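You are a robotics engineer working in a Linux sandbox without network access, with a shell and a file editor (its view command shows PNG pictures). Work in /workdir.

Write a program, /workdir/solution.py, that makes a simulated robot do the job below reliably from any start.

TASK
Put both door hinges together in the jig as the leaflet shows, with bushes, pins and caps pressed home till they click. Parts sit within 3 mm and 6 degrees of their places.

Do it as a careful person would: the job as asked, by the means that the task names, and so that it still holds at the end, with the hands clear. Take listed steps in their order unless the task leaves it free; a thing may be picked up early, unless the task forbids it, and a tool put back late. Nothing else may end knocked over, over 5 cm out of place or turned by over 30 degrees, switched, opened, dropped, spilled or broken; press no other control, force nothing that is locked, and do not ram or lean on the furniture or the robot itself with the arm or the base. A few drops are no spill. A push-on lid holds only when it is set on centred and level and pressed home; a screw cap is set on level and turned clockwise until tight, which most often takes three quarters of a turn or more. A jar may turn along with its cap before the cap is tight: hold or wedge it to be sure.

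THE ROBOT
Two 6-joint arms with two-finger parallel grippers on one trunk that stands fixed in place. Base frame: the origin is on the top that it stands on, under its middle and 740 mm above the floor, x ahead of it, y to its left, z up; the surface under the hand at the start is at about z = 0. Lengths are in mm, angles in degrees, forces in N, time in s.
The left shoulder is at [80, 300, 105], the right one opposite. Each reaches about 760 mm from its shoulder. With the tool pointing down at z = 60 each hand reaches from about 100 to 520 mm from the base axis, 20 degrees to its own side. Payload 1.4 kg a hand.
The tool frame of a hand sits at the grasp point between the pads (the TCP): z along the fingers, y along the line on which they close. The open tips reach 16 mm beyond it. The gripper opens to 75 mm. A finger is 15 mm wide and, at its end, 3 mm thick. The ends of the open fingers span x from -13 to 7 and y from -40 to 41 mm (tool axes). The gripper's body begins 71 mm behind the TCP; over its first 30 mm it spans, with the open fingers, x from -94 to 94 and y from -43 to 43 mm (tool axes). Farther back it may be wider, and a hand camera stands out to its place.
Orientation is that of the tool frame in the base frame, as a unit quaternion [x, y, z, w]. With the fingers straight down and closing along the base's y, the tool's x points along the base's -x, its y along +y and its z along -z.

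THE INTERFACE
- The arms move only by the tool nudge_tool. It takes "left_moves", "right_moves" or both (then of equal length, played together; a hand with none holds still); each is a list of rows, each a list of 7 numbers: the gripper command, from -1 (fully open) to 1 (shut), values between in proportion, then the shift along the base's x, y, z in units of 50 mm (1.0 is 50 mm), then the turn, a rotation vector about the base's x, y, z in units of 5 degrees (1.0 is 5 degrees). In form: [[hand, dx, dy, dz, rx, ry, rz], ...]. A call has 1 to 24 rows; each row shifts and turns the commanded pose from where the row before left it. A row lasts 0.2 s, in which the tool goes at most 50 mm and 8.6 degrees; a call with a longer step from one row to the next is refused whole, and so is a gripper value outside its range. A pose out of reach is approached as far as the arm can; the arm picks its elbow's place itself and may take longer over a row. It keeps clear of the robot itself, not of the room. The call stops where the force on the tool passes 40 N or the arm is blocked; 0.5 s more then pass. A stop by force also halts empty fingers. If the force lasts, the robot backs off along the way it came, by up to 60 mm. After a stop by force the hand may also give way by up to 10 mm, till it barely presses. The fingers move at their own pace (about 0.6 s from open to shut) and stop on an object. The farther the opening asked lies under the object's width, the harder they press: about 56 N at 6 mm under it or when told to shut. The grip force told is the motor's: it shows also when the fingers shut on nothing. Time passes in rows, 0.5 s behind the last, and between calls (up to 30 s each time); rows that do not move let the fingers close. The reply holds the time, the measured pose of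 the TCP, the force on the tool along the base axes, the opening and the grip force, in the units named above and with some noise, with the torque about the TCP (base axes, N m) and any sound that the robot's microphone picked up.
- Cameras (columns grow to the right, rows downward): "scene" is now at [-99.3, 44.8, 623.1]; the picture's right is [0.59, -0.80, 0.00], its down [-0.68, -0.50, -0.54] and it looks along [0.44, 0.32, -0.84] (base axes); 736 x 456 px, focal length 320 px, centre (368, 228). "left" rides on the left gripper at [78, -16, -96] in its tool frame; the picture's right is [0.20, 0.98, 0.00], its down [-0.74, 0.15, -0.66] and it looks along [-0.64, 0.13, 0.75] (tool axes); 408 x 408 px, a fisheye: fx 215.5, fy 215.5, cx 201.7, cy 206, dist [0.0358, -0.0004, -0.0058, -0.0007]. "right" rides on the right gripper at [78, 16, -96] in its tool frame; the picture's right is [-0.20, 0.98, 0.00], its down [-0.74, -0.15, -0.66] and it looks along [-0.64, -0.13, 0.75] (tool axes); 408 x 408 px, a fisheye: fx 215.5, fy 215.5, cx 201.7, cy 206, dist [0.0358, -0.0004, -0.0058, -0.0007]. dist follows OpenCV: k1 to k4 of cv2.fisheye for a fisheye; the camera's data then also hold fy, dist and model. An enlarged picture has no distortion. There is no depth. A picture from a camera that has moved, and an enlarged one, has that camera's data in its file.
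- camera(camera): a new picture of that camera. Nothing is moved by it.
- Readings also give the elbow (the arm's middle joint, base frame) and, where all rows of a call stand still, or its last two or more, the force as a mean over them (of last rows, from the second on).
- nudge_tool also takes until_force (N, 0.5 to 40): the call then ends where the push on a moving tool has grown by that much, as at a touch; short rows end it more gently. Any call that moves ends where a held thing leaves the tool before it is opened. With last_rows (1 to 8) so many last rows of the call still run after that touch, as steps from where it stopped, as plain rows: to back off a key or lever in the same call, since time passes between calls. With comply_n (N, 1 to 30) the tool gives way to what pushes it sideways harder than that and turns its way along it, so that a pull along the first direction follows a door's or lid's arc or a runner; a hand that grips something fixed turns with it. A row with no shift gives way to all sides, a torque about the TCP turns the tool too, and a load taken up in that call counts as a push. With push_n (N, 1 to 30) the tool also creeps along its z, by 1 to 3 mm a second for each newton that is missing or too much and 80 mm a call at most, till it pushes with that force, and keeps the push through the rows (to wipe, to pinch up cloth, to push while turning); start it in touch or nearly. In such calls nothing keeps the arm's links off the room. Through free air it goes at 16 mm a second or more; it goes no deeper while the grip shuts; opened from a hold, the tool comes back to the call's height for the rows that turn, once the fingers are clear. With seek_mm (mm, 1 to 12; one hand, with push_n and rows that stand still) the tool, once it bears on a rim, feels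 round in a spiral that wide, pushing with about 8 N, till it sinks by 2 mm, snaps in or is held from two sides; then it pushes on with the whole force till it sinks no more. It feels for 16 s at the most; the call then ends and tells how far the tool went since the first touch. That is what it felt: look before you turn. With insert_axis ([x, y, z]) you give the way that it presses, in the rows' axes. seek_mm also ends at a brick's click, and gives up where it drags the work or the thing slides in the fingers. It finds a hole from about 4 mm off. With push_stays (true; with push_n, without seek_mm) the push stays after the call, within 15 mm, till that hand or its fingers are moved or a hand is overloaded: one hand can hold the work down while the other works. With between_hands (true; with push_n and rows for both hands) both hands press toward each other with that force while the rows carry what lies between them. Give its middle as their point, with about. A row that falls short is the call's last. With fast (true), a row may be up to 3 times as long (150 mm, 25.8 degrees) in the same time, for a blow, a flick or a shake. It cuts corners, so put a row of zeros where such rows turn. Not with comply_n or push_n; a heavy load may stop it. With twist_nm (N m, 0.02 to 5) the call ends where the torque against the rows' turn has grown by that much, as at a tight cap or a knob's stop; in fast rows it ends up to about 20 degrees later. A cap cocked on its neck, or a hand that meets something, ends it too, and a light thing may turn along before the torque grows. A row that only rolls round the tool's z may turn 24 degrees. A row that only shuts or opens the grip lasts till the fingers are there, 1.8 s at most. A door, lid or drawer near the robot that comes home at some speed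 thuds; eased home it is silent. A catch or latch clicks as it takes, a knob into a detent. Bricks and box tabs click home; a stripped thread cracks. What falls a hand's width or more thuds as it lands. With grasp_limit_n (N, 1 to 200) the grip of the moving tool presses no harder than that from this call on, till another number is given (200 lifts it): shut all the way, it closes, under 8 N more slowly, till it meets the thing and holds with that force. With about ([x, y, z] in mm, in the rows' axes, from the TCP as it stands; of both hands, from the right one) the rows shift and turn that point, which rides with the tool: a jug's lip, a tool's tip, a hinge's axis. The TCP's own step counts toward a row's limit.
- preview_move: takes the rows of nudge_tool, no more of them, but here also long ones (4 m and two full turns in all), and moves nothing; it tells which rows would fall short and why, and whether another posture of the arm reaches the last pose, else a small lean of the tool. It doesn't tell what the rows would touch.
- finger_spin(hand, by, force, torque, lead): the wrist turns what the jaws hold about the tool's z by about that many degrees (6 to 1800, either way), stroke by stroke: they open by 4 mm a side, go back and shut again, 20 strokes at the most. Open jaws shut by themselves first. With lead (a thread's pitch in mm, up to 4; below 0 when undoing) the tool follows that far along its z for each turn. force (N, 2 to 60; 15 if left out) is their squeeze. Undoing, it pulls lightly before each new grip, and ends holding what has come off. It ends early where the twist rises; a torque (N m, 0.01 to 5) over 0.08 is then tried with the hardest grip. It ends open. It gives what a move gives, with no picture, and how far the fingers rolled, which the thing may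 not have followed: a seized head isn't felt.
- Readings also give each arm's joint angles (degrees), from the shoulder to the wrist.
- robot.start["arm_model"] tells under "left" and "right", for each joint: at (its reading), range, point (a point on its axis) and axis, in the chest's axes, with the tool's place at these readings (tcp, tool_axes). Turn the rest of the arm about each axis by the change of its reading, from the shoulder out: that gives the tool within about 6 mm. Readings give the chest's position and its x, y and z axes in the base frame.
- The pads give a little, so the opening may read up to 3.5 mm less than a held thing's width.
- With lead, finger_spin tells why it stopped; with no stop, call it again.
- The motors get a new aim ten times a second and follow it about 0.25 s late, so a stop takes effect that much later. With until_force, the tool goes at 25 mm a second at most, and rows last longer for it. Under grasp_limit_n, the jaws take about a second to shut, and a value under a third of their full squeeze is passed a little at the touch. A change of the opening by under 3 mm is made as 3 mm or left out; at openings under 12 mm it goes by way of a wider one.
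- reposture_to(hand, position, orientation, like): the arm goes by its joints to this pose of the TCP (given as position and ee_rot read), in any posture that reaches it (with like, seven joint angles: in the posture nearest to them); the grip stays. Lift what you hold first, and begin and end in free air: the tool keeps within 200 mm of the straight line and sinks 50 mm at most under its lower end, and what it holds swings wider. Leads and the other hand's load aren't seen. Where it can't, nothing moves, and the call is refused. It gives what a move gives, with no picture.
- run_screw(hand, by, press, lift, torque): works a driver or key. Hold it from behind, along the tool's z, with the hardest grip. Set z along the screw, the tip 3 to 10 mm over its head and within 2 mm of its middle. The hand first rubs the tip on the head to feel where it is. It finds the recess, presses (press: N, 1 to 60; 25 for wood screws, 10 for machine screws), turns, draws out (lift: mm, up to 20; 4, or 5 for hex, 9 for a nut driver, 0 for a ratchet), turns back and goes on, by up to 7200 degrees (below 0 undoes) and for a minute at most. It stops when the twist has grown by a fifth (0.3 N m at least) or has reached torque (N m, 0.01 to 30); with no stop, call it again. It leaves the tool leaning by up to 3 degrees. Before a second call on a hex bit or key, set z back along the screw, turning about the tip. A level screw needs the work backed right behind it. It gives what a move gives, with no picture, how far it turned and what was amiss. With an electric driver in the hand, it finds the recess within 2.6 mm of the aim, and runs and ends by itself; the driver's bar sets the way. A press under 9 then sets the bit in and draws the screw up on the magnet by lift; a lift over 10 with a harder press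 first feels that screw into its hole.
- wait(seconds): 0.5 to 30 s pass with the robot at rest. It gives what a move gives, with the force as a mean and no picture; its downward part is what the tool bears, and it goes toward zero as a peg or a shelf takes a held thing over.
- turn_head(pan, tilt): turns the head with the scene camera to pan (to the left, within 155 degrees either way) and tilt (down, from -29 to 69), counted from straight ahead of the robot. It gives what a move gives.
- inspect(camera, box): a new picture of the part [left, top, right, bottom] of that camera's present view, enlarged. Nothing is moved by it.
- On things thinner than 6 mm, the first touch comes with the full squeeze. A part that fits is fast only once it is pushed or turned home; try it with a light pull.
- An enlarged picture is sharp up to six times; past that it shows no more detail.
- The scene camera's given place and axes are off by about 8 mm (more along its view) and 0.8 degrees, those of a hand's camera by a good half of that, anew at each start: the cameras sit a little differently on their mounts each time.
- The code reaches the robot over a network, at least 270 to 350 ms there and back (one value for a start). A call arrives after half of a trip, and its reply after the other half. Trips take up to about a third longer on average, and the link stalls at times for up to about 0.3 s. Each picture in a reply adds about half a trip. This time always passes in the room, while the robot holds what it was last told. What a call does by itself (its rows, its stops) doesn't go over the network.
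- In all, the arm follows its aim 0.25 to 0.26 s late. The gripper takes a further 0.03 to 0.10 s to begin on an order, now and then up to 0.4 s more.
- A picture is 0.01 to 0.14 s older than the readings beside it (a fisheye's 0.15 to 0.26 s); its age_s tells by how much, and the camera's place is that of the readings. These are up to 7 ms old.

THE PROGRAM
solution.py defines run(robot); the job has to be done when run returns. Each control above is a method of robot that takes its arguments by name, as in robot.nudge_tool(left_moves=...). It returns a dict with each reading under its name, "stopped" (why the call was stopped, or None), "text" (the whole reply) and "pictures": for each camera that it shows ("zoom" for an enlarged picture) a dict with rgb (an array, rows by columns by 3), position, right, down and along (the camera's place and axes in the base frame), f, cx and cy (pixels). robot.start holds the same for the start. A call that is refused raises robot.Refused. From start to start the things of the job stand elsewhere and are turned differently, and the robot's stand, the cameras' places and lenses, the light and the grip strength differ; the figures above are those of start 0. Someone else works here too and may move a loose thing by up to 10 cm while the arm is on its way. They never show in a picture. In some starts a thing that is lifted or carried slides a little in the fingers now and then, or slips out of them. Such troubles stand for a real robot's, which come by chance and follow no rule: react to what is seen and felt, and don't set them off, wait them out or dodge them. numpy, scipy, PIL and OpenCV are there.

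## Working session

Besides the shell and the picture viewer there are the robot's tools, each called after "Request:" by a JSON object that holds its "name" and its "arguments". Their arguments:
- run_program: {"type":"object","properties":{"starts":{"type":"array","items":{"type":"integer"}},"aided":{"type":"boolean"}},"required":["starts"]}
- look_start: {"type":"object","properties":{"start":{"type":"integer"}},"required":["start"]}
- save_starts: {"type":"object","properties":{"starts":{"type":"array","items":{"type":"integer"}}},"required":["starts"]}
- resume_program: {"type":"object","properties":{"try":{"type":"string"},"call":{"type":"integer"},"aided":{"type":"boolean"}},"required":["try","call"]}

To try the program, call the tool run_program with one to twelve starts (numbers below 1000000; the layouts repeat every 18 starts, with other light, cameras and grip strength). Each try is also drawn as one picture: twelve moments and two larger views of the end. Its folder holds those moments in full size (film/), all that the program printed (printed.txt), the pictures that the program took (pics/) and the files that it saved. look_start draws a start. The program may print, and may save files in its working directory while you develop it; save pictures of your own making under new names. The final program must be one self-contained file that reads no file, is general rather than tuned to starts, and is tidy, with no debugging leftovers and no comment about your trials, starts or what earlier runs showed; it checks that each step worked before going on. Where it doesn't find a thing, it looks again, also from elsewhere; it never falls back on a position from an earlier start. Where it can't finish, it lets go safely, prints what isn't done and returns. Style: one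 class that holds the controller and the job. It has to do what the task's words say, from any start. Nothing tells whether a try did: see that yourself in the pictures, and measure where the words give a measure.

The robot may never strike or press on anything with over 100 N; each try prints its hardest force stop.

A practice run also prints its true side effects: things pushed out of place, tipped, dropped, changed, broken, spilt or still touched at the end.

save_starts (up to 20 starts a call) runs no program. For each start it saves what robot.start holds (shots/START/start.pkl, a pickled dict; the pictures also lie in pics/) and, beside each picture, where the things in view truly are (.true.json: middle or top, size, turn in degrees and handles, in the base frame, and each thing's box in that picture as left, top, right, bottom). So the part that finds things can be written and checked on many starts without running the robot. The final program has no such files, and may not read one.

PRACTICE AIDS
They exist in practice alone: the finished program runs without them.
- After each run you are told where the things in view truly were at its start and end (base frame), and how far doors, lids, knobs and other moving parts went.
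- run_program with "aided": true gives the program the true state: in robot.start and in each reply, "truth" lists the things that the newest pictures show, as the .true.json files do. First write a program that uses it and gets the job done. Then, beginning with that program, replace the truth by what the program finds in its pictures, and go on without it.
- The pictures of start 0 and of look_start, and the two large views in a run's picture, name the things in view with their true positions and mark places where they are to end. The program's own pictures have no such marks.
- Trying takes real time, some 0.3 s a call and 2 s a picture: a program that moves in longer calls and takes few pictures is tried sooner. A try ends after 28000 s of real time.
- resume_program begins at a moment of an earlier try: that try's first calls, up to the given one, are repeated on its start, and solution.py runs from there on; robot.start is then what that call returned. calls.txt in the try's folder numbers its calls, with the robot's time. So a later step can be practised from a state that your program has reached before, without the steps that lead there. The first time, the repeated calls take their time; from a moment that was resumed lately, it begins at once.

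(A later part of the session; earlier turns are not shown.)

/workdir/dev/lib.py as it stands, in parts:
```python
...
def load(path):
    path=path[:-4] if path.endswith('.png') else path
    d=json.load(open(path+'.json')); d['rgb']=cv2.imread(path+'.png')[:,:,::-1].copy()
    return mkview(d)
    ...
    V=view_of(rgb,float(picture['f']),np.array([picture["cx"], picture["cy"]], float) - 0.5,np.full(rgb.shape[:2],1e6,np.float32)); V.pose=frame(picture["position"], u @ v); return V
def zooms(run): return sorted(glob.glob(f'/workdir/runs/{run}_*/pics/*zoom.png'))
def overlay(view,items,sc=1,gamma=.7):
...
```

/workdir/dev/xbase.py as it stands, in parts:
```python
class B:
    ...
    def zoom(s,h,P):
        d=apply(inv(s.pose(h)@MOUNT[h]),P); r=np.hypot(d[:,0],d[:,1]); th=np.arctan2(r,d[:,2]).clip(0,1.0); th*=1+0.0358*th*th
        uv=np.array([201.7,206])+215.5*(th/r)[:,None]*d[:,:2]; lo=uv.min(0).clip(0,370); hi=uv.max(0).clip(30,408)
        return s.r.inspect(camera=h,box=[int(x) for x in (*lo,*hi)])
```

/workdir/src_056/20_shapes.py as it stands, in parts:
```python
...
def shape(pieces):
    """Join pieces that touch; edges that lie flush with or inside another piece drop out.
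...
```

Request:
{"name": "run_program", "arguments": {"starts": [185,186,187,188,189,190,191,192,193]}}

```text
start 185: the program ran to its end; ended at 593 s after 414 calls; force stops 0; side effects: none; picture: runs/059_start185/film.png
truly, at the start (base frame, mm): body leaf middle [185.0, 85.0, 22.0], turned 106.0 degrees; forked door leaf middle [381.0, 83.0, 33.0], turned 100.0 degrees; stop roller middle [167.0, 550.0, 28.0], turned -93.0 degrees; body leaf middle [155.0, -18.0, 22.0], turned 95.0 degrees; forked door leaf middle [328.0, -17.0, 33.0], turned 96.0 degrees; stop roller middle [87.0, 554.0, 28.0], turned -93.0 degrees; hinge bush middle [169.0, 600.0, 36.0], turned -93.0 degrees; hinge pin middle [171.0, 650.0, 32.0], turned -93.0 degrees; roller cap middle [164.0, 500.0, 29.0], turned -93.0 degrees; hinge bush middle [89.0, 604.0, 36.0], turned -93.0 degrees; hinge pin middle [91.0, 654.0, 32.0], turned -93.0 degrees; roller cap middle [84.0, 504.0, 29.0], turned -93.0 degrees; hinge parts board middle [128.0, 577.0, 15.0], turned 87.0 degrees
truly, at the end (base frame, mm): body leaf middle [190.0, 240.0, 40.0], turned 90.0 degrees; forked door leaf middle [228.0, 360.0, 45.0], turned 90.0 degrees; stop roller middle [238.0, 360.0, 62.0], turned -130.0 degrees; body leaf middle [190.0, 360.0, 40.0], turned 89.0 degrees; forked door leaf middle [228.0, 240.0, 45.0], turned 90.0 degrees; stop roller middle [238.0, 240.0, 62.0], turned 179.0 degrees; hinge pin middle [210.0, 240.0, 40.0], turned -172.0 degrees; roller cap middle [238.0, 360.0, 75.0], turned -141.0 degrees; hinge pin middle [210.0, 360.0, 40.0], turned -141.0 degrees; roller cap middle [238.0, 240.0, 75.0], turned 140.0 degrees; work gloves middle [-149.0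, 762.0, 13.0], turned 82.0 degrees; hinge parts board middle [128.0, 577.0, 15.0], turned 87.0 degrees; leaflet middle [-139.0, 298.0, 133.0], turned 95.0 degrees
Both hinges are put together.

start 186: the program ran to its end; ended at 579 s after 396 calls; force stops 0; side effects: none; picture: runs/059_start186/film.png
truly, at the start (base frame, mm): body leaf middle [185.0, 45.0, 22.0], turned -61.0 degrees; forked door leaf middle [78.0, -74.0, 33.0], turned -53.0 degrees; stop roller middle [335.0, -469.0, 28.0], turned 108.0 degrees; body leaf middle [35.0, 133.0, 22.0], turned -17.0 degrees; forked door leaf middle [-84.0, -122.0, 33.0], turned -75.0 degrees; stop roller middle [411.0, -445.0, 28.0], turned 108.0 degrees; hinge bush middle [350.0, -517.0, 36.0], turned 108.0 degrees; hinge pin middle [365.0, -564.0, 32.0], turned 108.0 degrees; roller cap middle [320.0, -421.0, 29.0], turned 108.0 degrees; hinge bush middle [426.0, -492.0, 36.0], turned 108.0 degrees; hinge pin middle [441.0, -540.0, 32.0], turned 108.0 degrees; roller cap middle [396.0, -397.0, 29.0], turned 108.0 degrees; hinge parts board middle [380.0, -481.0, 15.0], turned -72.0 degrees; leaflet middle [523.0, -7.0, 133.0], turned -39.0 degrees
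truly, at the end (base frame, mm): body leaf middle [212.0, -127.0, 40.0], turned -45.0 degrees; forked door leaf middle [185.0, -154.0, 45.0], turned -44.0 degrees; stop roller middle [263.0, -246.0, 62.0], turned 152.0 degrees; body leaf middle [297.0, -212.0, 40.0], turned -45.0 degrees; forked door leaf middle [270.0, -239.0, 45.0], turned -45.0 degrees; stop roller middle [178.0, -161.0, 62.0], turned 73.0 degrees; hinge pin middle [283.0, -226.0, 40.0], turned 174.0 degrees; roller cap middle [263.0, -246.0, 75.0], turned 145.0 degrees; hinge pin middle [198.0, -141.0, 40.0], turned 162.0 degrees; roller cap middle [178.0, -161.0, 75.0], turned 153.0 degrees; hinge parts board middle [380.0, -481.0, 15.0], turned -72.0 degrees
Both hinges are put together.

start 187: the program ran to its end; ended at 637 s after 423 calls; force stops 0; side effects: none; picture: runs/059_start187/film.png
truly, at the start (base frame, mm): body leaf middle [139.0, 60.0, 22.0], turned 77.0 degrees; forked door leaf middle [315.0, 62.0, 33.0], turned 58.0 degrees; stop roller middle [186.0, 610.0, 28.0], turned -57.0 degrees; body leaf middle [196.0, -79.0, 22.0], turned 55.0 degrees; forked door leaf middle [297.0, -38.0, 33.0], turned 73.0 degrees; stop roller middle [119.0, 566.0, 28.0], turned -57.0 degrees; hinge bush middle [159.0, 652.0, 36.0], turned -57.0 degrees; hinge pin middle [132.0, 694.0, 32.0], turned -57.0 degrees; hinge bush middle [92.0, 608.0, 36.0], turned -57.0 degrees; hinge pin middle [65.0, 651.0, 32.0], turned -57.0 degrees; roller cap middle [146.0, 524.0, 29.0], turned -57.0 degrees; hinge parts board middle [139.0, 609.0, 15.0], turned 123.0 degrees
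truly, at the end (base frame, mm): body leaf middle [190.0, 240.0, 40.0], turned 90.0 degrees; forked door leaf middle [228.0, 240.0, 45.0], turned 90.0 degrees; stop roller middle [238.0, 360.0, 62.0], turned -96.0 degrees; body leaf middle [190.0, 360.0, 40.0], turned 90.0 degrees; forked door leaf middle [228.0, 360.0, 45.0], turned 90.0 degrees; stop roller middle [238.0, 240.0, 62.0], turned -134.0 degrees; hinge pin middle [210.0, 240.0, 40.0], turned -136.0 degrees; roller cap middle [238.0, 240.0, 75.0], turned -138.0 degrees; hinge pin middle [210.0, 360.0, 40.0], turned -157.0 degrees; roller cap middle [238.0, 360.0, 75.0], turned -98.0 degrees; work gloves middle [-149.0, 762.0, 13.0], turned 82.0 degrees; hinge parts board middle [139.0, 609.0, 15.0], turned 123.0 degrees; leaflet middle [-145.0, 291.0, 133.0], turned 87.0 degrees
Both hinges are put together.

start 188: the program ran to its end; ended at 453 s after 295 calls; force stops 0; side effects: none; picture: runs/059_start188/film.png
truly, at the start (base frame, mm): body leaf middle [275.0, 7.0, 22.0], turned -96.0 degrees; forked door leaf middle [155.0, -16.0, 33.0], turned -91.0 degrees; stop roller middle [122.0, -463.0, 28.0], turned 77.0 degrees; body leaf middle [251.0, 95.0, 22.0], turned -77.0 degrees; forked door leaf middle [105.0, 102.0, 33.0], turned -110.0 degrees; stop roller middle [200.0, -481.0, 28.0], turned 77.0 degrees; hinge bush middle [111.0, -512.0, 36.0], turned 77.0 degrees; hinge pin middle [100.0, -560.0, 32.0], turned 77.0 degrees; hinge bush middle [189.0, -529.0, 36.0], turned 77.0 degrees; hinge pin middle [178.0, -578.0, 32.0], turned 77.0 degrees; roller cap middle [211.0, -432.0, 29.0], turned 77.0 degrees; leaflet middle [486.0, -148.0, 133.0], turned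 -83.0 degrees; hinge parts board middle [155.0, -496.0, 15.0], turned -103.0 degrees; work gloves middle [499.0, -662.0, 13.0], turned -98.0 degrees
truly, at the end (base frame, mm): body leaf middle [160.0, -140.0, 40.0], turned -90.0 degrees; forked door leaf middle [155.0, -16.0, 33.0], turned -91.0 degrees; body leaf middle [160.0, -260.0, 40.0], turned -90.0 degrees; forked door leaf middle [122.0, -140.0, 45.0], turned -90.0 degrees; stop roller middle [112.0, -140.0, 62.0], turned 171.0 degrees; hinge bush middle [140.0, -260.0, 36.0], turned 36.0 degrees; roller cap middle [112.0, -140.0, 75.0], turned 131.0 degrees; hinge pin middle [140.0, -140.0, 40.0], turned -168.0 degrees; roller cap middle [211.0, -432.0, 29.0], turned 77.0 degrees; hinge parts board middle [155.0, -496.0, 15.0], turned -103.0 degrees
Not done: fork 1: the block that an arm stands on takes up its seat
Not done: pin 1: a step before it isn't done
Not done: roller 1: a step before it isn't done
Not done: cap 1: a step before it isn't done

start 189: the program ran to its end; ended at 813 s after 476 calls; force stops 0; side effects: none; picture: runs/059_start189/film.png
truly, at the start (base frame, mm): body leaf middle [81.0, 80.0, 22.0], turned 92.0 degrees; forked door leaf middle [366.0, 108.0, 33.0], turned 95.0 degrees; stop roller middle [301.0, 545.0, 28.0], turned -105.0 degrees; body leaf middle [199.0, 45.0, 22.0], turned 60.0 degrees; forked door leaf middle [344.0, 17.0, 33.0], turned 100.0 degrees; stop roller middle [224.0, 566.0, 28.0], turned -105.0 degrees; hinge bush middle [314.0, 594.0, 36.0], turned -105.0 degrees; hinge pin middle [327.0, 642.0, 32.0], turned -105.0 degrees; roller cap middle [289.0, 497.0, 29.0], turned -105.0 degrees; hinge bush middle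 [237.0, 614.0, 36.0], turned -105.0 degrees; hinge pin middle [250.0, 662.0, 32.0], turned -105.0 degrees; roller cap middle [211.0, 517.0, 29.0], turned -105.0 degrees; hinge parts board middle [269.0, 580.0, 15.0], turned 75.0 degrees
truly, at the end (base frame, mm): body leaf middle [190.0, 240.0, 40.0], turned 90.0 degrees; forked door leaf middle [228.0, 360.0, 45.0], turned 90.0 degrees; stop roller middle [238.0, 360.0, 62.0], turned -111.0 degrees; body leaf middle [190.0, 360.0, 40.0], turned 90.0 degrees; forked door leaf middle [228.0, 240.0, 45.0], turned 90.0 degrees; stop roller middle [238.0, 240.0, 62.0], turned -161.0 degrees; hinge bush middle [210.0, 360.0, 36.0], turned 169.0 degrees; hinge pin middle [210.0, 240.0, 40.0], turned -150.0 degrees; roller cap middle [238.0, 360.0, 75.0], turned -120.0 degrees; hinge pin middle [210.0, 360.0, 40.0], turned 178.0 degrees; roller cap middle [238.0, 240.0, 75.0], turned -171.0 degrees; work gloves middle [-149.0, 762.0, 13.0], turned 82.0 degrees; hinge parts board middle [269.0, 580.0, 15.0], turned 75.0 degrees; leaflet middle [-137.0, 275.0, 133.0], turned 93.0 degrees
Both hinges are put together.

start 190: the program ran to its end; ended at 912 s after 561 calls; force stops 0; side effects: none; picture: runs/059_start190/film.png
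truly, at the start (base frame, mm): body leaf middle [114.0, 33.0, 22.0], turned -6.0 degrees; forked door leaf middle [-84.0, -102.0, 33.0], turned -20.0 degrees; stop roller middle [316.0, -465.0, 28.0], turned 160.0 degrees; body leaf middle [70.0, 140.0, 22.0], turned -48.0 degrees; forked door leaf middle [-146.0, 10.0, 33.0], turned -67.0 degrees; stop roller middle [343.0, -390.0, 28.0], turned 160.0 degrees; hinge bush middle [363.0, -482.0, 36.0], turned 160.0 degrees; hinge pin middle [410.0, -499.0, 32.0], turned 160.0 degrees; roller cap middle [269.0, -448.0, 29.0], turned 160.0 degrees; hinge bush middle [390.0, -407.0, 36.0], turned 160.0 degrees; hinge pin middle [437.0, -424.0, 32.0], turned 160.0 degrees; roller cap middle [296.0, -373.0, 29.0], turned 160.0 degrees; hinge parts board middle [353.0, -436.0, 15.0], turned -20.0 degrees; leaflet middle [420.0, 4.0, 133.0], turned -47.0 degrees
truly, at the end (base frame, mm): body leaf middle [141.0, -128.0, 40.0], turned -45.0 degrees; forked door leaf middle [199.0, -239.0, 45.0], turned -44.0 degrees; stop roller middle [192.0, -246.0, 62.0], turned -97.0 degrees; body leaf middle [226.0, -212.0, 40.0], turned -45.0 degrees; forked door leaf middle [115.0, -154.0, 45.0], turned -45.0 degrees; stop roller middle [108.0, -161.0, 62.0], turned -122.0 degrees; hinge pin middle [212.0, -226.0, 40.0], turned -171.0 degrees; roller cap middle [192.0, -246.0, 75.0], turned -174.0 degrees; hinge bush middle [127.0, -142.0, 36.0], turned -180.0 degrees; hinge pin middle [128.0, -142.0, 40.0], turned -130.0 degrees; roller cap middle [108.0, -161.0, 75.0], turned -123.0 degrees; hinge parts board middle [353.0, -436.0, 15.0], turned -20.0 degrees
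Both hinges are put together.

start 191: the program ran to its end; ended at 597 s after 415 calls; force stops 0; side effects: none; picture: runs/059_start191/film.png
truly, at the start (base frame, mm): body leaf middle [174.0, 105.0, 22.0], turned 66.0 degrees; forked door leaf middle [332.0, 110.0, 33.0], turned 92.0 degrees; stop roller middle [399.0, 577.0, 28.0], turned -84.0 degrees; body leaf middle [104.0, -35.0, 22.0], turned 56.0 degrees; forked door leaf middle [336.0, -27.0, 33.0], turned 109.0 degrees; stop roller middle [320.0, 569.0, 28.0], turned -84.0 degrees; hinge bush middle [394.0, 627.0, 36.0], turned -84.0 degrees; hinge pin middle [389.0, 677.0, 32.0], turned -84.0 degrees; roller cap middle [405.0, 527.0, 29.0], turned -84.0 degrees; hinge bush middle [315.0, 619.0, 36.0], turned -84.0 degrees; hinge pin middle [310.0, 668.0, 32.0], turned -84.0 degrees; roller cap middle [325.0, 519.0, 29.0], turned -84.0 degrees; hinge parts board middle [357.0, 598.0, 15.0], turned 96.0 degrees; work gloves middle [-149.0, 762.0, 13.0], turned 82.0 degrees; leaflet middle [-155.0, 385.0, 133.0], turned 91.0 degrees
truly, at the end (base frame, mm): body leaf middle [190.0, 360.0, 40.0], turned 90.0 degrees; forked door leaf middle [228.0, 360.0, 45.0], turned 90.0 degrees; stop roller middle [238.0, 240.0, 62.0], turned -17.0 degrees; body leaf middle [190.0, 240.0, 40.0], turned 90.0 degrees; forked door leaf middle [228.0, 240.0, 45.0], turned 90.0 degrees; stop roller middle [238.0, 359.0, 62.0], turned 1.0 degrees; hinge bush middle [210.0, 360.0, 36.0], turned -54.0 degrees; hinge pin middle [210.0, 240.0, 40.0], turned -118.0 degrees; roller cap middle [238.0, 240.0, 75.0], turned 121.0 degrees; hinge bush middle [210.0, 240.0, 36.0], turned -127.0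 degrees; hinge pin middle [210.0, 360.0, 40.0], turned -88.0 degrees; roller cap middle [238.0, 360.0, 75.0], turned -89.0 degrees; work gloves middle [-149.0, 762.0, 13.0], turned 82.0 degrees; leaflet middle [-155.0, 385.0, 133.0], turned 91.0 degrees
Both hinges are put together.

start 192: the program ran to its end; ended at 889 s after 459 calls; force stops 0; side effects: none; picture: runs/059_start192/film.png
truly, at the start (base frame, mm): body leaf middle [265.0, 413.0, 22.0], turned -80.0 degrees; forked door leaf middle [-21.0, 438.0, 33.0], turned -117.0 degrees; stop roller middle [194.0, -65.0, 28.0], turned 95.0 degrees; body leaf middle [230.0, 509.0, 22.0], turned -87.0 degrees; forked door leaf middle [137.0, 430.0, 33.0], turned -70.0 degrees; stop roller middle [274.0, -58.0, 28.0], turned 95.0 degrees; hinge bush middle [199.0, -115.0, 36.0], turned 95.0 degrees; hinge pin middle [203.0, -165.0, 32.0], turned 95.0 degrees; roller cap middle [189.0, -15.0, 29.0], turned 95.0 degrees; hinge bush middle [278.0, -107.0, 36.0], turned 95.0 degrees; hinge pin middle [283.0, -157.0, 32.0], turned 95.0 degrees; roller cap middle [269.0, -8.0, 29.0], turned 95.0 degrees; work gloves middle [499.0, -262.0, 13.0], turned -98.0 degrees; leaflet middle [477.0, 322.0, 133.0], turned -97.0 degrees; hinge parts board middle [236.0, -86.0, 15.0], turned -85.0 degrees; pencil middle [530.0, -700.0, 4.0], turned -76.0 degrees
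truly, at the end (base frame, mm): body leaf middle [160.0, 260.0, 40.0], turned -90.0 degrees; stop roller middle [194.0, -65.0, 28.0], turned 95.0 degrees; body leaf middle [160.0, 140.0, 40.0], turned -90.0 degrees; forked door leaf middle [122.0, 140.0, 45.0], turned -90.0 degrees; stop roller middle [112.0, 140.0, 62.0], turned -132.0 degrees; hinge bush middle [140.0, 260.0, 36.0], turned 58.0 degrees; hinge pin middle [203.0, -165.0, 32.0], turned 95.0 degrees; roller cap middle [112.0, 140.0, 75.0], turned 109.0 degrees; hinge pin middle [140.0, 140.0, 40.0], turned 158.0 degrees; roller cap middle [269.0, -8.0, 29.0], turned 95.0 degrees; pencil middle [530.0, -700.0, 4.0], turned -76.0 degrees
Not done: fork 0: the block that an arm stands on takes up its seat
Not done: pin 0: a step before it isn't done
Not done: roller 0: a step before it isn't done
Not done: cap 0: a step before it isn't done

start 193: the program ran to its end; ended at 578 s after 390 calls; force stops 0; side effects: none; picture: runs/059_start193/film.png
truly, at the start (base frame, mm): body leaf middle [85.0, -476.0, 22.0], turned 111.0 degrees; forked door leaf middle [374.0, -377.0, 33.0], turned 61.0 degrees; stop roller middle [282.0, 28.0, 28.0], turned -88.0 degrees; body leaf middle [215.0, -462.0, 22.0], turned 94.0 degrees; forked door leaf middle [224.0, -563.0, 33.0], turned 76.0 degrees; stop roller middle [203.0, 25.0, 28.0], turned -88.0 degrees; hinge bush middle [281.0, 78.0, 36.0], turned -88.0 degrees; hinge pin middle [279.0, 128.0, 32.0], turned -88.0 degrees; roller cap middle [284.0, -22.0, 29.0], turned -88.0 degrees; hinge bush middle [201.0, 75.0, 36.0], turned -88.0 degrees; hinge pin middle [199.0, 125.0, 32.0], turned -88.0 degrees; roller cap middle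 [204.0, -25.0, 29.0], turned -88.0 degrees; hinge parts board middle [242.0, 52.0, 15.0], turned 92.0 degrees
truly, at the end (base frame, mm): body leaf middle [191.0, -310.0, 40.0], turned 90.0 degrees; forked door leaf middle [228.0, -190.0, 45.0], turned 90.0 degrees; stop roller middle [238.0, -190.0, 62.0], turned -30.0 degrees; body leaf middle [190.0, -190.0, 40.0], turned 90.0 degrees; forked door leaf middle [228.0, -310.0, 45.0], turned 90.0 degrees; stop roller middle [238.0, -310.0, 62.0], turned -179.0 degrees; hinge bush middle [210.0, -310.0, 36.0], turned 166.0 degrees; hinge pin middle [210.0, -310.0, 40.0], turned -180.0 degrees; roller cap middle [238.0, -310.0, 75.0], turned -160.0 degrees; hinge pin middle [210.0, -190.0, 40.0], turned -150.0 degrees; roller cap middle [238.0, -190.0, 75.0], turned -119.0 degrees
Both hinges are put together.
```

Request:
{"name": "run_program", "arguments": {"starts": [194,195,196,197,198,199,200,201,202]}}

```text
start 194: the program ran to its end; ended at 589 s after 417 calls; force stops 0; side effects: none; picture: runs/060_start194/film.png
truly, at the start (base frame, mm): body leaf middle [80.0, 92.0, 22.0], turned 61.0 degrees; forked door leaf middle [312.0, 94.0, 33.0], turned 97.0 degrees; stop roller middle [229.0, 596.0, 28.0], turned -96.0 degrees; body leaf middle [107.0, -38.0, 22.0], turned 105.0 degrees; forked door leaf middle [359.0, 0.0, 33.0], turned 79.0 degrees; stop roller middle [150.0, 604.0, 28.0], turned -96.0 degrees; hinge bush middle [234.0, 646.0, 36.0], turned -96.0 degrees; hinge pin middle [239.0, 696.0, 32.0], turned -96.0 degrees; roller cap middle [224.0, 547.0, 29.0], turned -96.0 degrees; hinge bush middle [155.0, 654.0, 36.0], turned -96.0 degrees; hinge pin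 middle [160.0, 704.0, 32.0], turned -96.0 degrees; roller cap middle [145.0, 554.0, 29.0], turned -96.0 degrees; hinge parts board middle [192.0, 625.0, 15.0], turned 84.0 degrees
truly, at the end (base frame, mm): body leaf middle [190.0, 240.0, 40.0], turned 90.0 degrees; forked door leaf middle [228.0, 240.0, 45.0], turned 90.0 degrees; stop roller middle [238.0, 240.0, 62.0], turned -149.0 degrees; body leaf middle [190.0, 360.0, 40.0], turned 90.0 degrees; forked door leaf middle [228.0, 360.0, 45.0], turned 90.0 degrees; stop roller middle [238.0, 360.0, 62.0], turned -134.0 degrees; hinge pin middle [210.0, 240.0, 40.0], turned -159.0 degrees; roller cap middle [238.0, 240.0, 75.0], turned -149.0 degrees; hinge pin middle [210.0, 360.0, 40.0], turned -139.0 degrees; roller cap middle [238.0, 360.0, 75.0], turned -130.0 degrees; work gloves middle [-149.0, 762.0, 13.0], turned 82.0 degrees; hinge parts board middle [192.0, 625.0, 15.0], turned 85.0 degrees; leaflet middle [-138.0, 329.0, 133.0], turned 86.0 degrees
Both hinges are put together.

start 195: the program ran to its end; ended at 691 s after 437 calls; force stops 0; side effects: none; picture: runs/060_start195/film.png
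truly, at the start (base frame, mm): body leaf middle [271.0, 48.0, 22.0], turned -122.0 degrees; forked door leaf middle [102.0, 42.0, 33.0], turned -101.0 degrees; stop roller middle [190.0, -426.0, 28.0], turned 108.0 degrees; body leaf middle [191.0, 194.0, 22.0], turned -91.0 degrees; forked door leaf middle [102.0, 131.0, 33.0], turned -95.0 degrees; stop roller middle [266.0, -400.0, 28.0], turned 108.0 degrees; hinge bush middle [206.0, -473.0, 36.0], turned 108.0 degrees; hinge pin middle [221.0, -520.0, 32.0], turned 108.0 degrees; roller cap middle [174.0, -378.0, 29.0], turned 108.0 degrees; hinge bush middle [282.0, -448.0, 36.0], turned 108.0 degrees; hinge pin middle [297.0, -495.0, 32.0], turned 108.0 degrees; roller cap middle [250.0, -353.0, 29.0], turned 108.0 degrees; hinge parts board middle [236.0, -437.0, 15.0], turned -72.0 degrees; work gloves middle [549.0, -612.0, 13.0], turned -98.0 degrees
truly, at the end (base frame, mm): body leaf middle [210.0, -90.0, 40.0], turned -90.0 degrees; forked door leaf middle [172.0, -210.0, 45.0], turned -90.0 degrees; stop roller middle [162.0, -90.0, 62.0], turned -158.0 degrees; body leaf middle [210.0, -210.0, 40.0], turned -90.0 degrees; forked door leaf middle [172.0, -90.0, 45.0], turned -90.0 degrees; stop roller middle [162.0, -210.0, 62.0], turned 151.0 degrees; hinge pin middle [190.0, -210.0, 40.0], turned -177.0 degrees; roller cap middle [162.0, -210.0, 75.0], turned -168.0 degrees; hinge pin middle [190.0, -90.0, 40.0], turned -167.0 degrees; roller cap middle [162.0, -90.0, 76.0], turned -150.0 degrees
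Both hinges are put together.

start 196: the program ran to its end; ended at 575 s after 383 calls; force stops 0; side effects: none; picture: runs/060_start196/film.png
truly, at the start (base frame, mm): body leaf middle [81.0, 117.0, 22.0], turned 74.0 degrees; forked door leaf middle [344.0, 120.0, 33.0], turned 57.0 degrees; stop roller middle [244.0, 564.0, 28.0], turned -94.0 degrees; body leaf middle [179.0, -57.0, 22.0], turned 92.0 degrees; forked door leaf middle [366.0, -8.0, 33.0], turned 133.0 degrees; stop roller middle [165.0, 570.0, 28.0], turned -94.0 degrees; hinge bush middle [248.0, 614.0, 36.0], turned -94.0 degrees; hinge pin middle [252.0, 664.0, 32.0], turned -94.0 degrees; roller cap middle [241.0, 514.0, 29.0], turned -94.0 degrees; hinge bush middle [168.0, 620.0, 36.0], turned -94.0 degrees; hinge pin middle [172.0, 670.0, 32.0], turned -94.0 degrees; roller cap middle [161.0, 520.0, 29.0], turned -94.0 degrees; hinge parts board middle [206.0, 592.0, 15.0], turned 86.0 degrees
truly, at the end (base frame, mm): body leaf middle [190.0, 240.0, 40.0], turned 90.0 degrees; forked door leaf middle [228.0, 240.0, 45.0], turned 90.0 degrees; stop roller middle [238.0, 360.0, 62.0], turned -120.0 degrees; body leaf middle [190.0, 360.0, 40.0], turned 90.0 degrees; forked door leaf middle [228.0, 360.0, 45.0], turned 90.0 degrees; stop roller middle [238.0, 240.0, 62.0], turned -166.0 degrees; hinge pin middle [210.0, 240.0, 40.0], turned -149.0 degrees; roller cap middle [238.0, 240.0, 75.0], turned -160.0 degrees; hinge pin middle [210.0, 360.0, 40.0], turned -120.0 degrees; roller cap middle [238.0, 360.0, 75.0], turned -140.0 degrees; work gloves middle [-149.0, 762.0, 13.0], turned 82.0 degrees; hinge parts board middle [206.0, 592.0, 15.0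], turned 86.0 degrees; leaflet middle [-141.0, 327.0, 133.0], turned 87.0 degrees
Both hinges are put together.

start 197: the program ran to its end; ended at 583 s after 417 calls; force stops 0; side effects: none; picture: runs/060_start197/film.png
truly, at the start (base frame, mm): body leaf middle [117.0, -56.0, 22.0], turned -41.0 degrees; forked door leaf middle [2.0, -174.0, 33.0], turned -22.0 degrees; stop roller middle [408.0, -436.0, 28.0], turned 131.0 degrees; body leaf middle [155.0, 124.0, 22.0], turned -50.0 degrees; forked door leaf middle [-71.0, -70.0, 33.0], turned -46.0 degrees; stop roller middle [468.0, -383.0, 28.0], turned 131.0 degrees; hinge bush middle [441.0, -473.0, 36.0], turned 131.0 degrees; hinge pin middle [473.0, -511.0, 32.0], turned 131.0 degrees; roller cap middle [375.0, -398.0, 29.0], turned 131.0 degrees; hinge bush middle [501.0, -421.0, 36.0], turned 131.0 degrees; hinge pin middle [534.0, -458.0, 32.0], turned 131.0 degrees; roller cap middle [435.0, -345.0, 29.0], turned 131.0 degrees; leaflet middle [514.0, 8.0, 133.0], turned -42.0 degrees; hinge parts board middle [454.0, -428.0, 15.0], turned -49.0 degrees
truly, at the end (base frame, mm): body leaf middle [212.0, -128.0, 40.0], turned -45.0 degrees; forked door leaf middle [185.0, -154.0, 45.0], turned -45.0 degrees; stop roller middle [263.0, -246.0, 62.0], turned 173.0 degrees; body leaf middle [297.0, -213.0, 40.0], turned -45.0 degrees; forked door leaf middle [270.0, -239.0, 45.0], turned -45.0 degrees; stop roller middle [179.0, -161.0, 62.0], turned 64.0 degrees; hinge pin middle [283.0, -226.0, 40.0], turned -176.0 degrees; roller cap middle [178.0, -161.0, 75.0], turned -71.0 degrees; hinge pin middle [198.0, -141.0, 40.0], turned -179.0 degrees; roller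 cap middle [263.0, -246.0, 75.0], turned 133.0 degrees; hinge parts board middle [454.0, -428.0, 15.0], turned -49.0 degrees
Both hinges are put together.

start 198: the program ran to its end; ended at 579 s after 410 calls; force stops 0; side effects: none; picture: runs/060_start198/film.png
truly, at the start (base frame, mm): body leaf middle [82.0, 121.0, 22.0], turned 122.0 degrees; forked door leaf middle [346.0, 115.0, 33.0], turned 62.0 degrees; stop roller middle [347.0, 545.0, 28.0], turned -89.0 degrees; body leaf middle [136.0, -45.0, 22.0], turned 84.0 degrees; forked door leaf middle [344.0, -7.0, 33.0], turned 61.0 degrees; stop roller middle [267.0, 543.0, 28.0], turned -89.0 degrees; hinge bush middle [346.0, 595.0, 36.0], turned -89.0 degrees; hinge pin middle [345.0, 645.0, 32.0], turned -89.0 degrees; roller cap middle [349.0, 495.0, 29.0], turned -89.0 degrees; hinge bush middle [266.0, 593.0, 36.0], turned -89.0 degrees; hinge pin middle [265.0, 643.0, 32.0], turned -89.0 degrees; roller cap middle [269.0, 493.0, 29.0], turned -89.0 degrees; hinge parts board middle [307.0, 569.0, 15.0], turned 91.0 degrees
truly, at the end (base frame, mm): body leaf middle [190.0, 240.0, 40.0], turned 90.0 degrees; forked door leaf middle [228.0, 240.0, 45.0], turned 90.0 degrees; stop roller middle [238.0, 360.0, 62.0], turned -97.0 degrees; body leaf middle [191.0, 360.0, 40.0], turned 90.0 degrees; forked door leaf middle [228.0, 360.0, 45.0], turned 91.0 degrees; stop roller middle [238.0, 240.0, 62.0], turned -136.0 degrees; hinge bush middle [210.0, 360.0, 36.0], turned 34.0 degrees; hinge pin middle [210.0, 240.0, 40.0], turned -147.0 degrees; roller cap middle [238.0, 240.0, 75.0], turned -128.0 degrees; hinge bush middle [210.0, 240.0, 36.0], turned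 -138.0 degrees; hinge pin middle [210.0, 360.0, 40.0], turned -96.0 degrees; roller cap middle [238.0, 360.0, 75.0], turned -88.0 degrees; work gloves middle [-149.0, 762.0, 13.0], turned 82.0 degrees; leaflet middle [-143.0, 291.0, 133.0], turned 87.0 degrees; hinge parts board middle [307.0, 569.0, 15.0], turned 91.0 degrees
Both hinges are put together.

start 199: the program ran to its end; ended at 694 s after 457 calls; force stops 0; side effects: none; picture: runs/060_start199/film.png
truly, at the start (base frame, mm): body leaf middle [286.0, 191.0, 22.0], turned -93.0 degrees; forked door leaf middle [26.0, 162.0, 33.0], turned -68.0 degrees; stop roller middle [210.0, -361.0, 28.0], turned 120.0 degrees; body leaf middle [289.0, 295.0, 22.0], turned -125.0 degrees; forked door leaf middle [152.0, 156.0, 33.0], turned -55.0 degrees; stop roller middle [279.0, -320.0, 28.0], turned 120.0 degrees; hinge bush middle [235.0, -404.0, 36.0], turned 120.0 degrees; hinge pin middle [260.0, -447.0, 32.0], turned 120.0 degrees; roller cap middle [185.0, -317.0, 29.0], turned 120.0 degrees; hinge bush middle [304.0, -364.0, 36.0], turned 120.0 degrees; hinge pin middle [329.0, -407.0, 32.0], turned 120.0 degrees; roller cap middle [254.0, -277.0, 29.0], turned 120.0 degrees; hinge parts board middle [257.0, -362.0, 15.0], turned -60.0 degrees; leaflet middle [510.0, -56.0, 133.0], turned -95.0 degrees; work gloves middle [549.0, -512.0, 13.0], turned -98.0 degrees
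truly, at the end (base frame, mm): body leaf middle [210.0, -110.0, 40.0], turned -90.0 degrees; forked door leaf middle [172.0, 10.0, 45.0], turned -90.0 degrees; stop roller middle [162.0, -110.0, 62.0], turned -141.0 degrees; body leaf middle [210.0, 10.0, 40.0], turned -90.0 degrees; forked door leaf middle [172.0, -110.0, 45.0], turned -90.0 degrees; stop roller middle [162.0, 10.0, 62.0], turned 140.0 degrees; hinge pin middle [190.0, -110.0, 40.0], turned 180.0 degrees; roller cap middle [162.0, 10.0, 75.0], turned 140.0 degrees; hinge bush middle [190.0, 10.0, 36.0], turned -125.0 degrees; hinge pin middle [190.0, 10.0, 40.0], turned 169.0 degrees; roller cap middle [162.0, -110.0, 75.0], turned -151.0 degrees; scrap tray middle [220.0, 980.0, 15.0], turned -93.0 degrees
Both hinges are put together.

start 200: the program ran to its end; ended at 637 s after 438 calls; force stops 0; side effects: none; picture: runs/060_start200/film.png
truly, at the start (base frame, mm): body leaf middle [148.0, 76.0, 22.0], turned 85.0 degrees; forked door leaf middle [396.0, 112.0, 33.0], turned 108.0 degrees; stop roller middle [164.0, 547.0, 28.0], turned -125.0 degrees; body leaf middle [170.0, -59.0, 22.0], turned 73.0 degrees; forked door leaf middle [348.0, 30.0, 33.0], turned 90.0 degrees; stop roller middle [98.0, 593.0, 28.0], turned -125.0 degrees; hinge bush middle [193.0, 588.0, 36.0], turned -125.0 degrees; hinge pin middle [221.0, 629.0, 32.0], turned -125.0 degrees; roller cap middle [135.0, 506.0, 29.0], turned -125.0 degrees; hinge bush middle [127.0, 634.0, 36.0], turned -125.0 degrees; hinge pin middle [156.0, 675.0, 32.0], turned -125.0 degrees; roller cap middle [70.0, 552.0, 29.0], turned -125.0 degrees; hinge parts board middle [145.0, 591.0, 15.0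], turned 55.0 degrees
truly, at the end (base frame, mm): body leaf middle [190.0, 360.0, 40.0], turned 90.0 degrees; forked door leaf middle [228.0, 360.0, 45.0], turned 90.0 degrees; stop roller middle [238.0, 240.0, 62.0], turned 170.0 degrees; body leaf middle [190.0, 240.0, 40.0], turned 90.0 degrees; forked door leaf middle [228.0, 240.0, 45.0], turned 90.0 degrees; stop roller middle [238.0, 360.0, 62.0], turned -169.0 degrees; hinge pin middle [210.0, 360.0, 40.0], turned 149.0 degrees; roller cap middle [238.0, 240.0, 75.0], turned 140.0 degrees; hinge pin middle [210.0, 240.0, 40.0], turned 170.0 degrees; roller cap middle [238.0, 360.0, 75.0], turned -169.0 degrees; work gloves middle [-149.0, 762.0, 13.0], turned 82.0 degrees; hinge parts board middle [146.0, 591.0, 15.0], turned 55.0 degrees; leaflet middle [-133.0, 357.0, 133.0], turned 82.0 degrees
Both hinges are put together.

start 201: the program ran to its end; ended at 729 s after 498 calls; force stops 0; side effects: none; picture: runs/060_start201/film.png
truly, at the start (base frame, mm): body leaf middle [130.0, 27.0, 22.0], turned -47.0 degrees; forked door leaf middle [-114.0, -151.0, 33.0], turned -73.0 degrees; stop roller middle [289.0, -498.0, 28.0], turned 145.0 degrees; body leaf middle [44.0, 134.0, 22.0], turned -87.0 degrees; forked door leaf middle [-181.0, -50.0, 33.0], turned -23.0 degrees; stop roller middle [335.0, -432.0, 28.0], turned 145.0 degrees; hinge bush middle [330.0, -527.0, 36.0], turned 145.0 degrees; hinge pin middle [372.0, -555.0, 32.0], turned 145.0 degrees; roller cap middle [248.0, -470.0, 29.0], turned 145.0 degrees; hinge bush middle [376.0, -461.0, 36.0], turned 145.0 degrees; hinge pin middle [417.0, -489.0, 32.0], turned 145.0 degrees; roller cap middle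 [294.0, -404.0, 29.0], turned 145.0 degrees; hinge parts board middle [333.0, -479.0, 15.0], turned -35.0 degrees; leaflet middle [341.0, 90.0, 133.0], turned -37.0 degrees
truly, at the end (base frame, mm): body leaf middle [226.0, -212.0, 40.0], turned -45.0 degrees; forked door leaf middle [114.0, -154.0, 45.0], turned -45.0 degrees; stop roller middle [108.0, -161.0, 62.0], turned -115.0 degrees; body leaf middle [141.0, -128.0, 40.0], turned -45.0 degrees; forked door leaf middle [199.0, -239.0, 45.0], turned -44.0 degrees; stop roller middle [193.0, -246.0, 62.0], turned -106.0 degrees; hinge pin middle [127.0, -142.0, 40.0], turned -135.0 degrees; roller cap middle [192.0, -246.0, 75.0], turned -166.0 degrees; hinge pin middle [212.0, -226.0, 40.0], turned -176.0 degrees; roller cap middle [107.0, -161.0, 76.0], turned -145.0 degrees; hinge parts board middle [333.0, -479.0, 15.0], turned -35.0 degrees; leaflet middle [341.0, 90.0, 133.0], turned -37.0 degrees
Both hinges are put together.

start 202: the program ran to its end; ended at 626 s after 415 calls; force stops 0; side effects: none; picture: runs/060_start202/film.png
truly, at the start (base frame, mm): body leaf middle [302.0, -5.0, 22.0], turned -63.0 degrees; forked door leaf middle [104.0, 77.0, 33.0], turned -81.0 degrees; stop roller middle [147.0, -484.0, 28.0], turned 121.0 degrees; body leaf middle [299.0, 133.0, 22.0], turned -130.0 degrees; forked door leaf middle [147.0, 194.0, 33.0], turned -63.0 degrees; stop roller middle [216.0, -443.0, 28.0], turned 121.0 degrees; hinge bush middle [173.0, -527.0, 36.0], turned 121.0 degrees; hinge pin middle [199.0, -570.0, 32.0], turned 121.0 degrees; roller cap middle [122.0, -441.0, 29.0], turned 121.0 degrees; hinge bush middle [242.0, -486.0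, 36.0], turned 121.0 degrees; hinge pin middle [267.0, -529.0, 32.0], turned 121.0 degrees; leaflet middle [532.0, -132.0, 133.0], turned -99.0 degrees; hinge parts board middle [194.0, -485.0, 15.0], turned -59.0 degrees; work gloves middle [549.0, -612.0, 13.0], turned -98.0 degrees
truly, at the end (base frame, mm): body leaf middle [210.0, -210.0, 40.0], turned -90.0 degrees; forked door leaf middle [172.0, -210.0, 45.0], turned -90.0 degrees; stop roller middle [162.0, -90.0, 62.0], turned -131.0 degrees; body leaf middle [210.0, -90.0, 40.0], turned -90.0 degrees; forked door leaf middle [172.0, -90.0, 45.0], turned -90.0 degrees; stop roller middle [162.0, -210.0, 62.0], turned -160.0 degrees; hinge pin middle [190.0, -90.0, 40.0], turned -144.0 degrees; roller cap middle [162.0, -90.0, 76.0], turned -93.0 degrees; hinge pin middle [190.0, -210.0, 40.0], turned 178.0 degrees; roller cap middle [162.0, -210.0, 75.0], turned -142.0 degrees; hinge parts board middle [195.0, -485.0, 15.0], turned -59.0 degrees; work gloves middle [549.0, -612.0, 13.0], turned -98.0 degrees
Both hinges are put together.
```

```bash
cd /workdir; md5sum solution.py runs/059_start185/solution.py runs/060_start202/solution.py; cat runs/059_start*/calls.txt runs/060_start*/calls.txt | awk '{$1="";$2="";print}' | sort | uniq -c | sort -rn | head; for d in runs/059_start* runs/060_start*; do python3 - $d <<'E'
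import sys
L=[l.split() for l in open(sys.argv[1]+'/calls.txt')]
L=[(int(l[0]),float(l[1]),l[3]) for l in L]
first=next(i for i,l in enumerate(L) if l[2]=='nudge_tool')
heads=[(l[0],l[1]) for l in L[first:] if l[2]=='turn_head']
runs=[];n=0
for l in L[first:]+[(0,0,'')]:
    if l[2]=='inspect': n+=1; last=l
    else:
        if n>=3: runs.append((last[0],n))
        n=0
print(sys.argv[1][-3:],'head',heads,'many looks',runs)
E
done
```

```text
749a6fa1f269dfdda629fd1bf16359e2  solution.py
749a6fa1f269dfdda629fd1bf16359e2  runs/059_start185/solution.py
749a6fa1f269dfdda629fd1bf16359e2  runs/060_start202/solution.py
   4805   s nudge_tool
   2059   s inspect
    808   s preview_move
     29   s turn_head
185 head [] many looks []
186 head [] many looks []
187 head [] many looks []
188 head [] many looks []
189 head [(92, 182.9), (99, 221.2), (106, 256.4)] many looks [(89, 6), (98, 6), (105, 6)]
190 head [] many looks []
191 head [] many looks []
192 head [(135, 218.4), (142, 236.3), (149, 281.9), (190, 461.4)] many looks [(53, 5), (60, 5), (67, 5), (74, 5), (79, 3), (132, 5), (141, 6), (148, 6), (155, 6), (161, 4), (167, 4), (177, 6), (187, 6), (195, 5)]
193 head [] many looks []
194 head [] many looks []
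195 head [] many looks []
196 head [] many looks []
197 head [] many looks []
198 head [] many looks []
199 head [] many looks []
200 head [] many looks []
201 head [] many looks []
202 head [] many looks []
```

View /workdir/runs/059_start192/film.png

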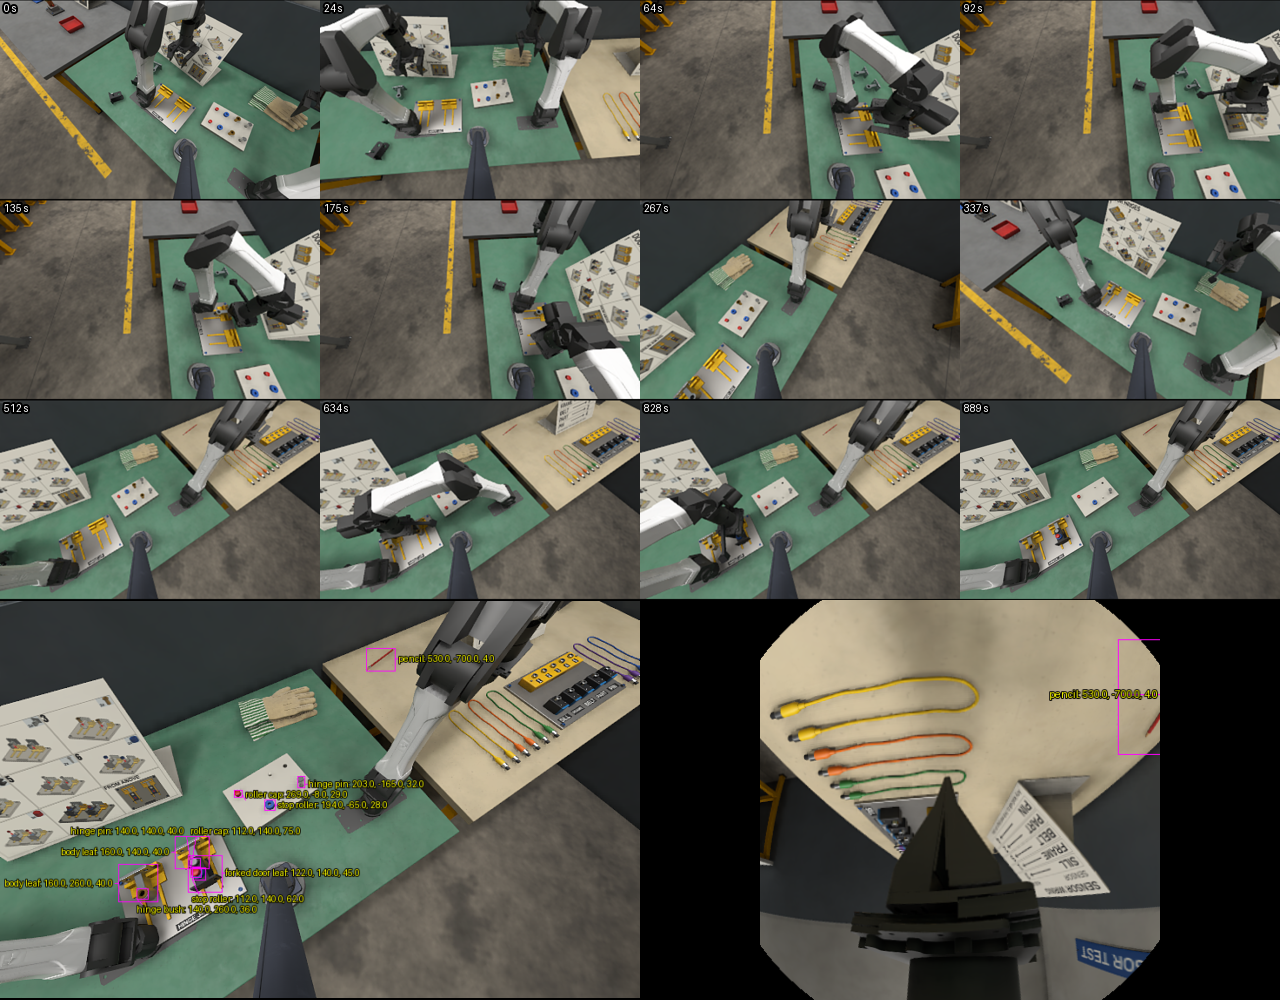

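```bash
cd /workdir; cat > dev/raw.py <<'E'
import sys,glob,cv2,numpy as np
d=sys.argv[1]; want=[int(a) for a in sys.argv[3:]]
L=[l.split() for l in open(d+'/calls.txt')]; idx=[int(l[0]) for l in L if l[3]=='inspect']
fs=sorted(glob.glob(d+'/pics/*zoom.png'),key=lambda f:int(f.split('/')[-1].split('_')[0]))
ims=[]
for i,f in zip(idx,fs):
    if any(a<=i<=b for a,b in zip(want[::2],want[1::2])):
        im=cv2.imread(f); s=220/max(im.shape[:2]); im=cv2.resize(im,None,fx=s,fy=s,interpolation=cv2.INTER_AREA)
        o=np.zeros((220,220,3),np.uint8); o[:im.shape[0],:im.shape[1]]=im; cv2.putText(o,str(i),(3,14),0,.5,(255,0,255)); ims.append(o)
while len(ims)%7: ims.append(0*ims[0])
cv2.imwrite(sys.argv[2],np.vstack([np.hstack(ims[k:k+7]) for k in range(0,len(ims),7)])); print(len(ims))
E
python3 dev/raw.py runs/059_start189 view/a.png 72 86 106 122; python3 dev/raw.py runs/059_start192 view/b.png 115 131 190 212
```

```text
14
21
```

View /workdir/view/a.png

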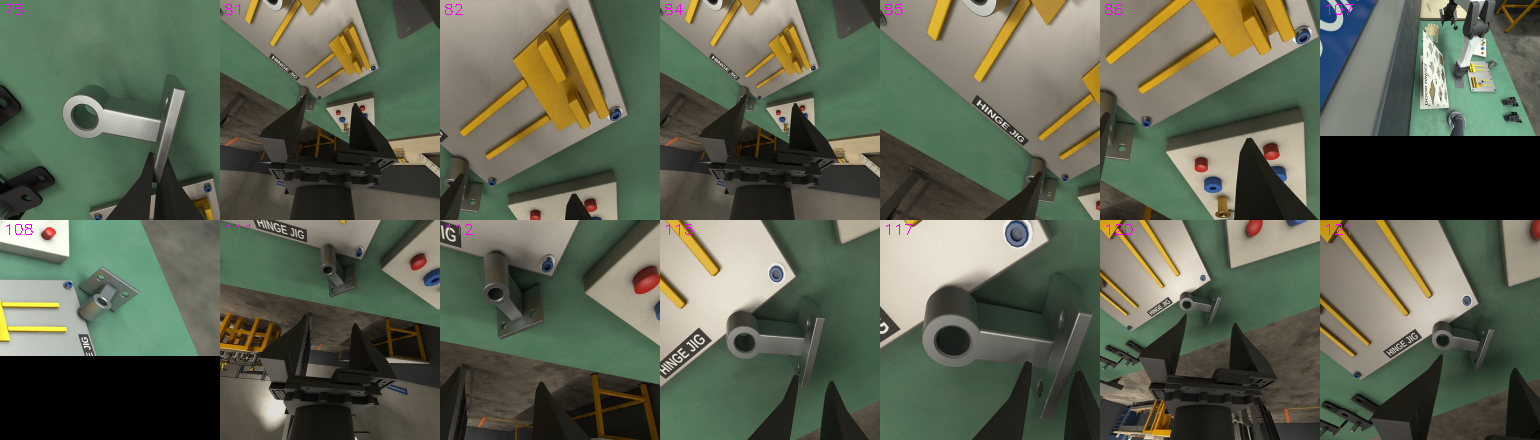

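View /workdir/view/b.png

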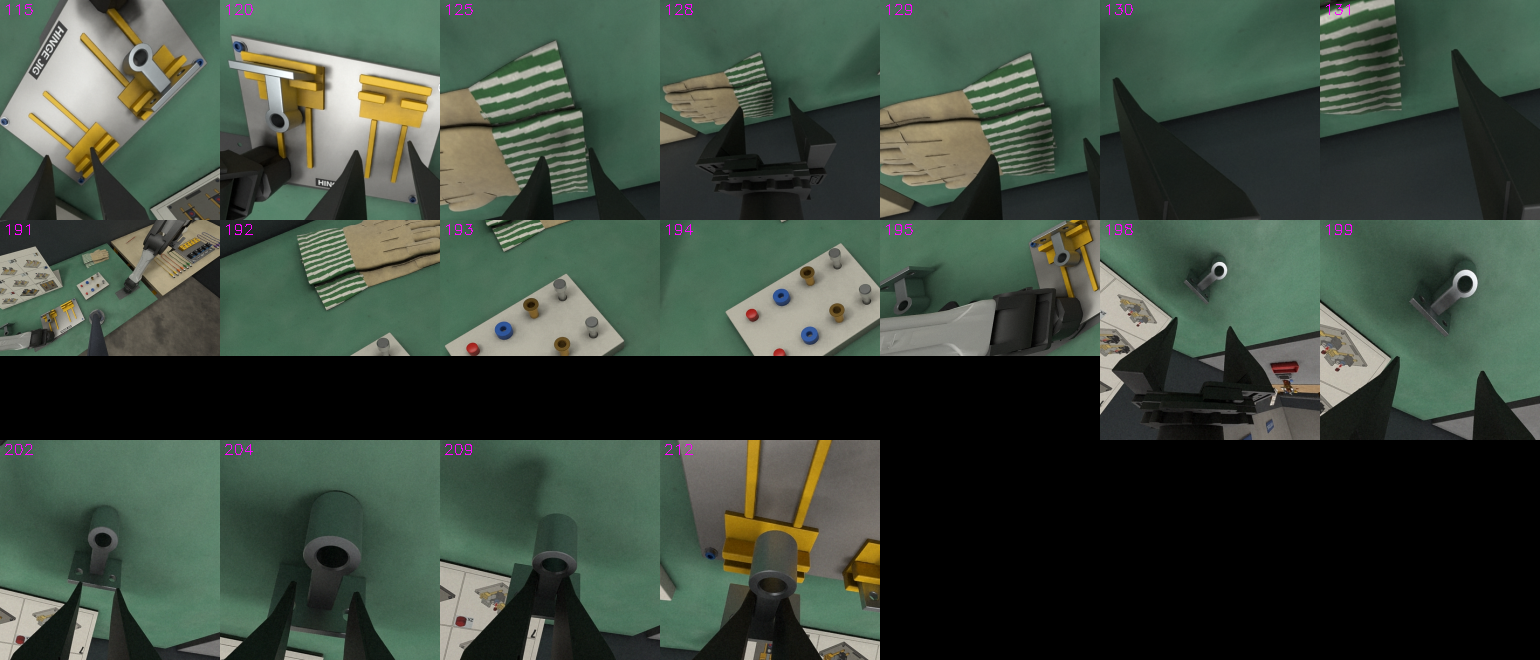

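```bash
cd /workdir; for d in runs/059_start* runs/060_start*; do python3 - $d <<'E'
import sys,glob,json
d=sys.argv[1]
L=[l.split() for l in open(d+'/calls.txt')]; idx=[int(l[0]) for l in L if l[3]=='inspect']
first=next(int(l[0]) for l in L if l[3]=='nudge_tool')
fs=sorted(glob.glob(d+'/pics/*zoom.json'),key=lambda f:int(f.split('/')[-1].split('_')[0]))
F=[(i,json.load(open(f))) for i,f in zip(idx,fs)]
hand=[(i,j['f']) for i,j in F if i>first and j['position'][2]<450]
w=min(f for i,f in hand)
print(d[-3:],len(L),[i for i,f in hand if f<w*1.01 and i<len(L)-22])
E
done
```

```text
185 414 [178]
186 396 []
187 423 [164]
188 295 []
189 476 [81, 84, 111, 120]
190 561 [78]
191 415 []
192 459 [49, 56, 63, 70, 77, 128, 158, 164, 172, 182, 198]
193 390 []
194 417 []
195 437 []
196 383 []
197 417 [339]
198 410 []
199 457 []
200 438 [43]
201 498 []
202 415 []
```

```bash
cd /workdir; python3 dev/raw.py runs/059_start185 view/1.png 166 186; python3 dev/raw.py runs/059_start187 view/2.png 152 172; python3 dev/raw.py runs/059_start190 view/3.png 66 86; python3 dev/raw.py runs/060_start197 view/4.png 327 347; python3 dev/raw.py runs/060_start200 view/5.png 31 51; python3 -c "
import cv2,numpy as np
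cv2.imwrite('view/a.png',np.vstack([cv2.imread('view/%d.png'%k)[:220] for k in range(1,6)]))"
```

```text
7
7
7
7
7
```

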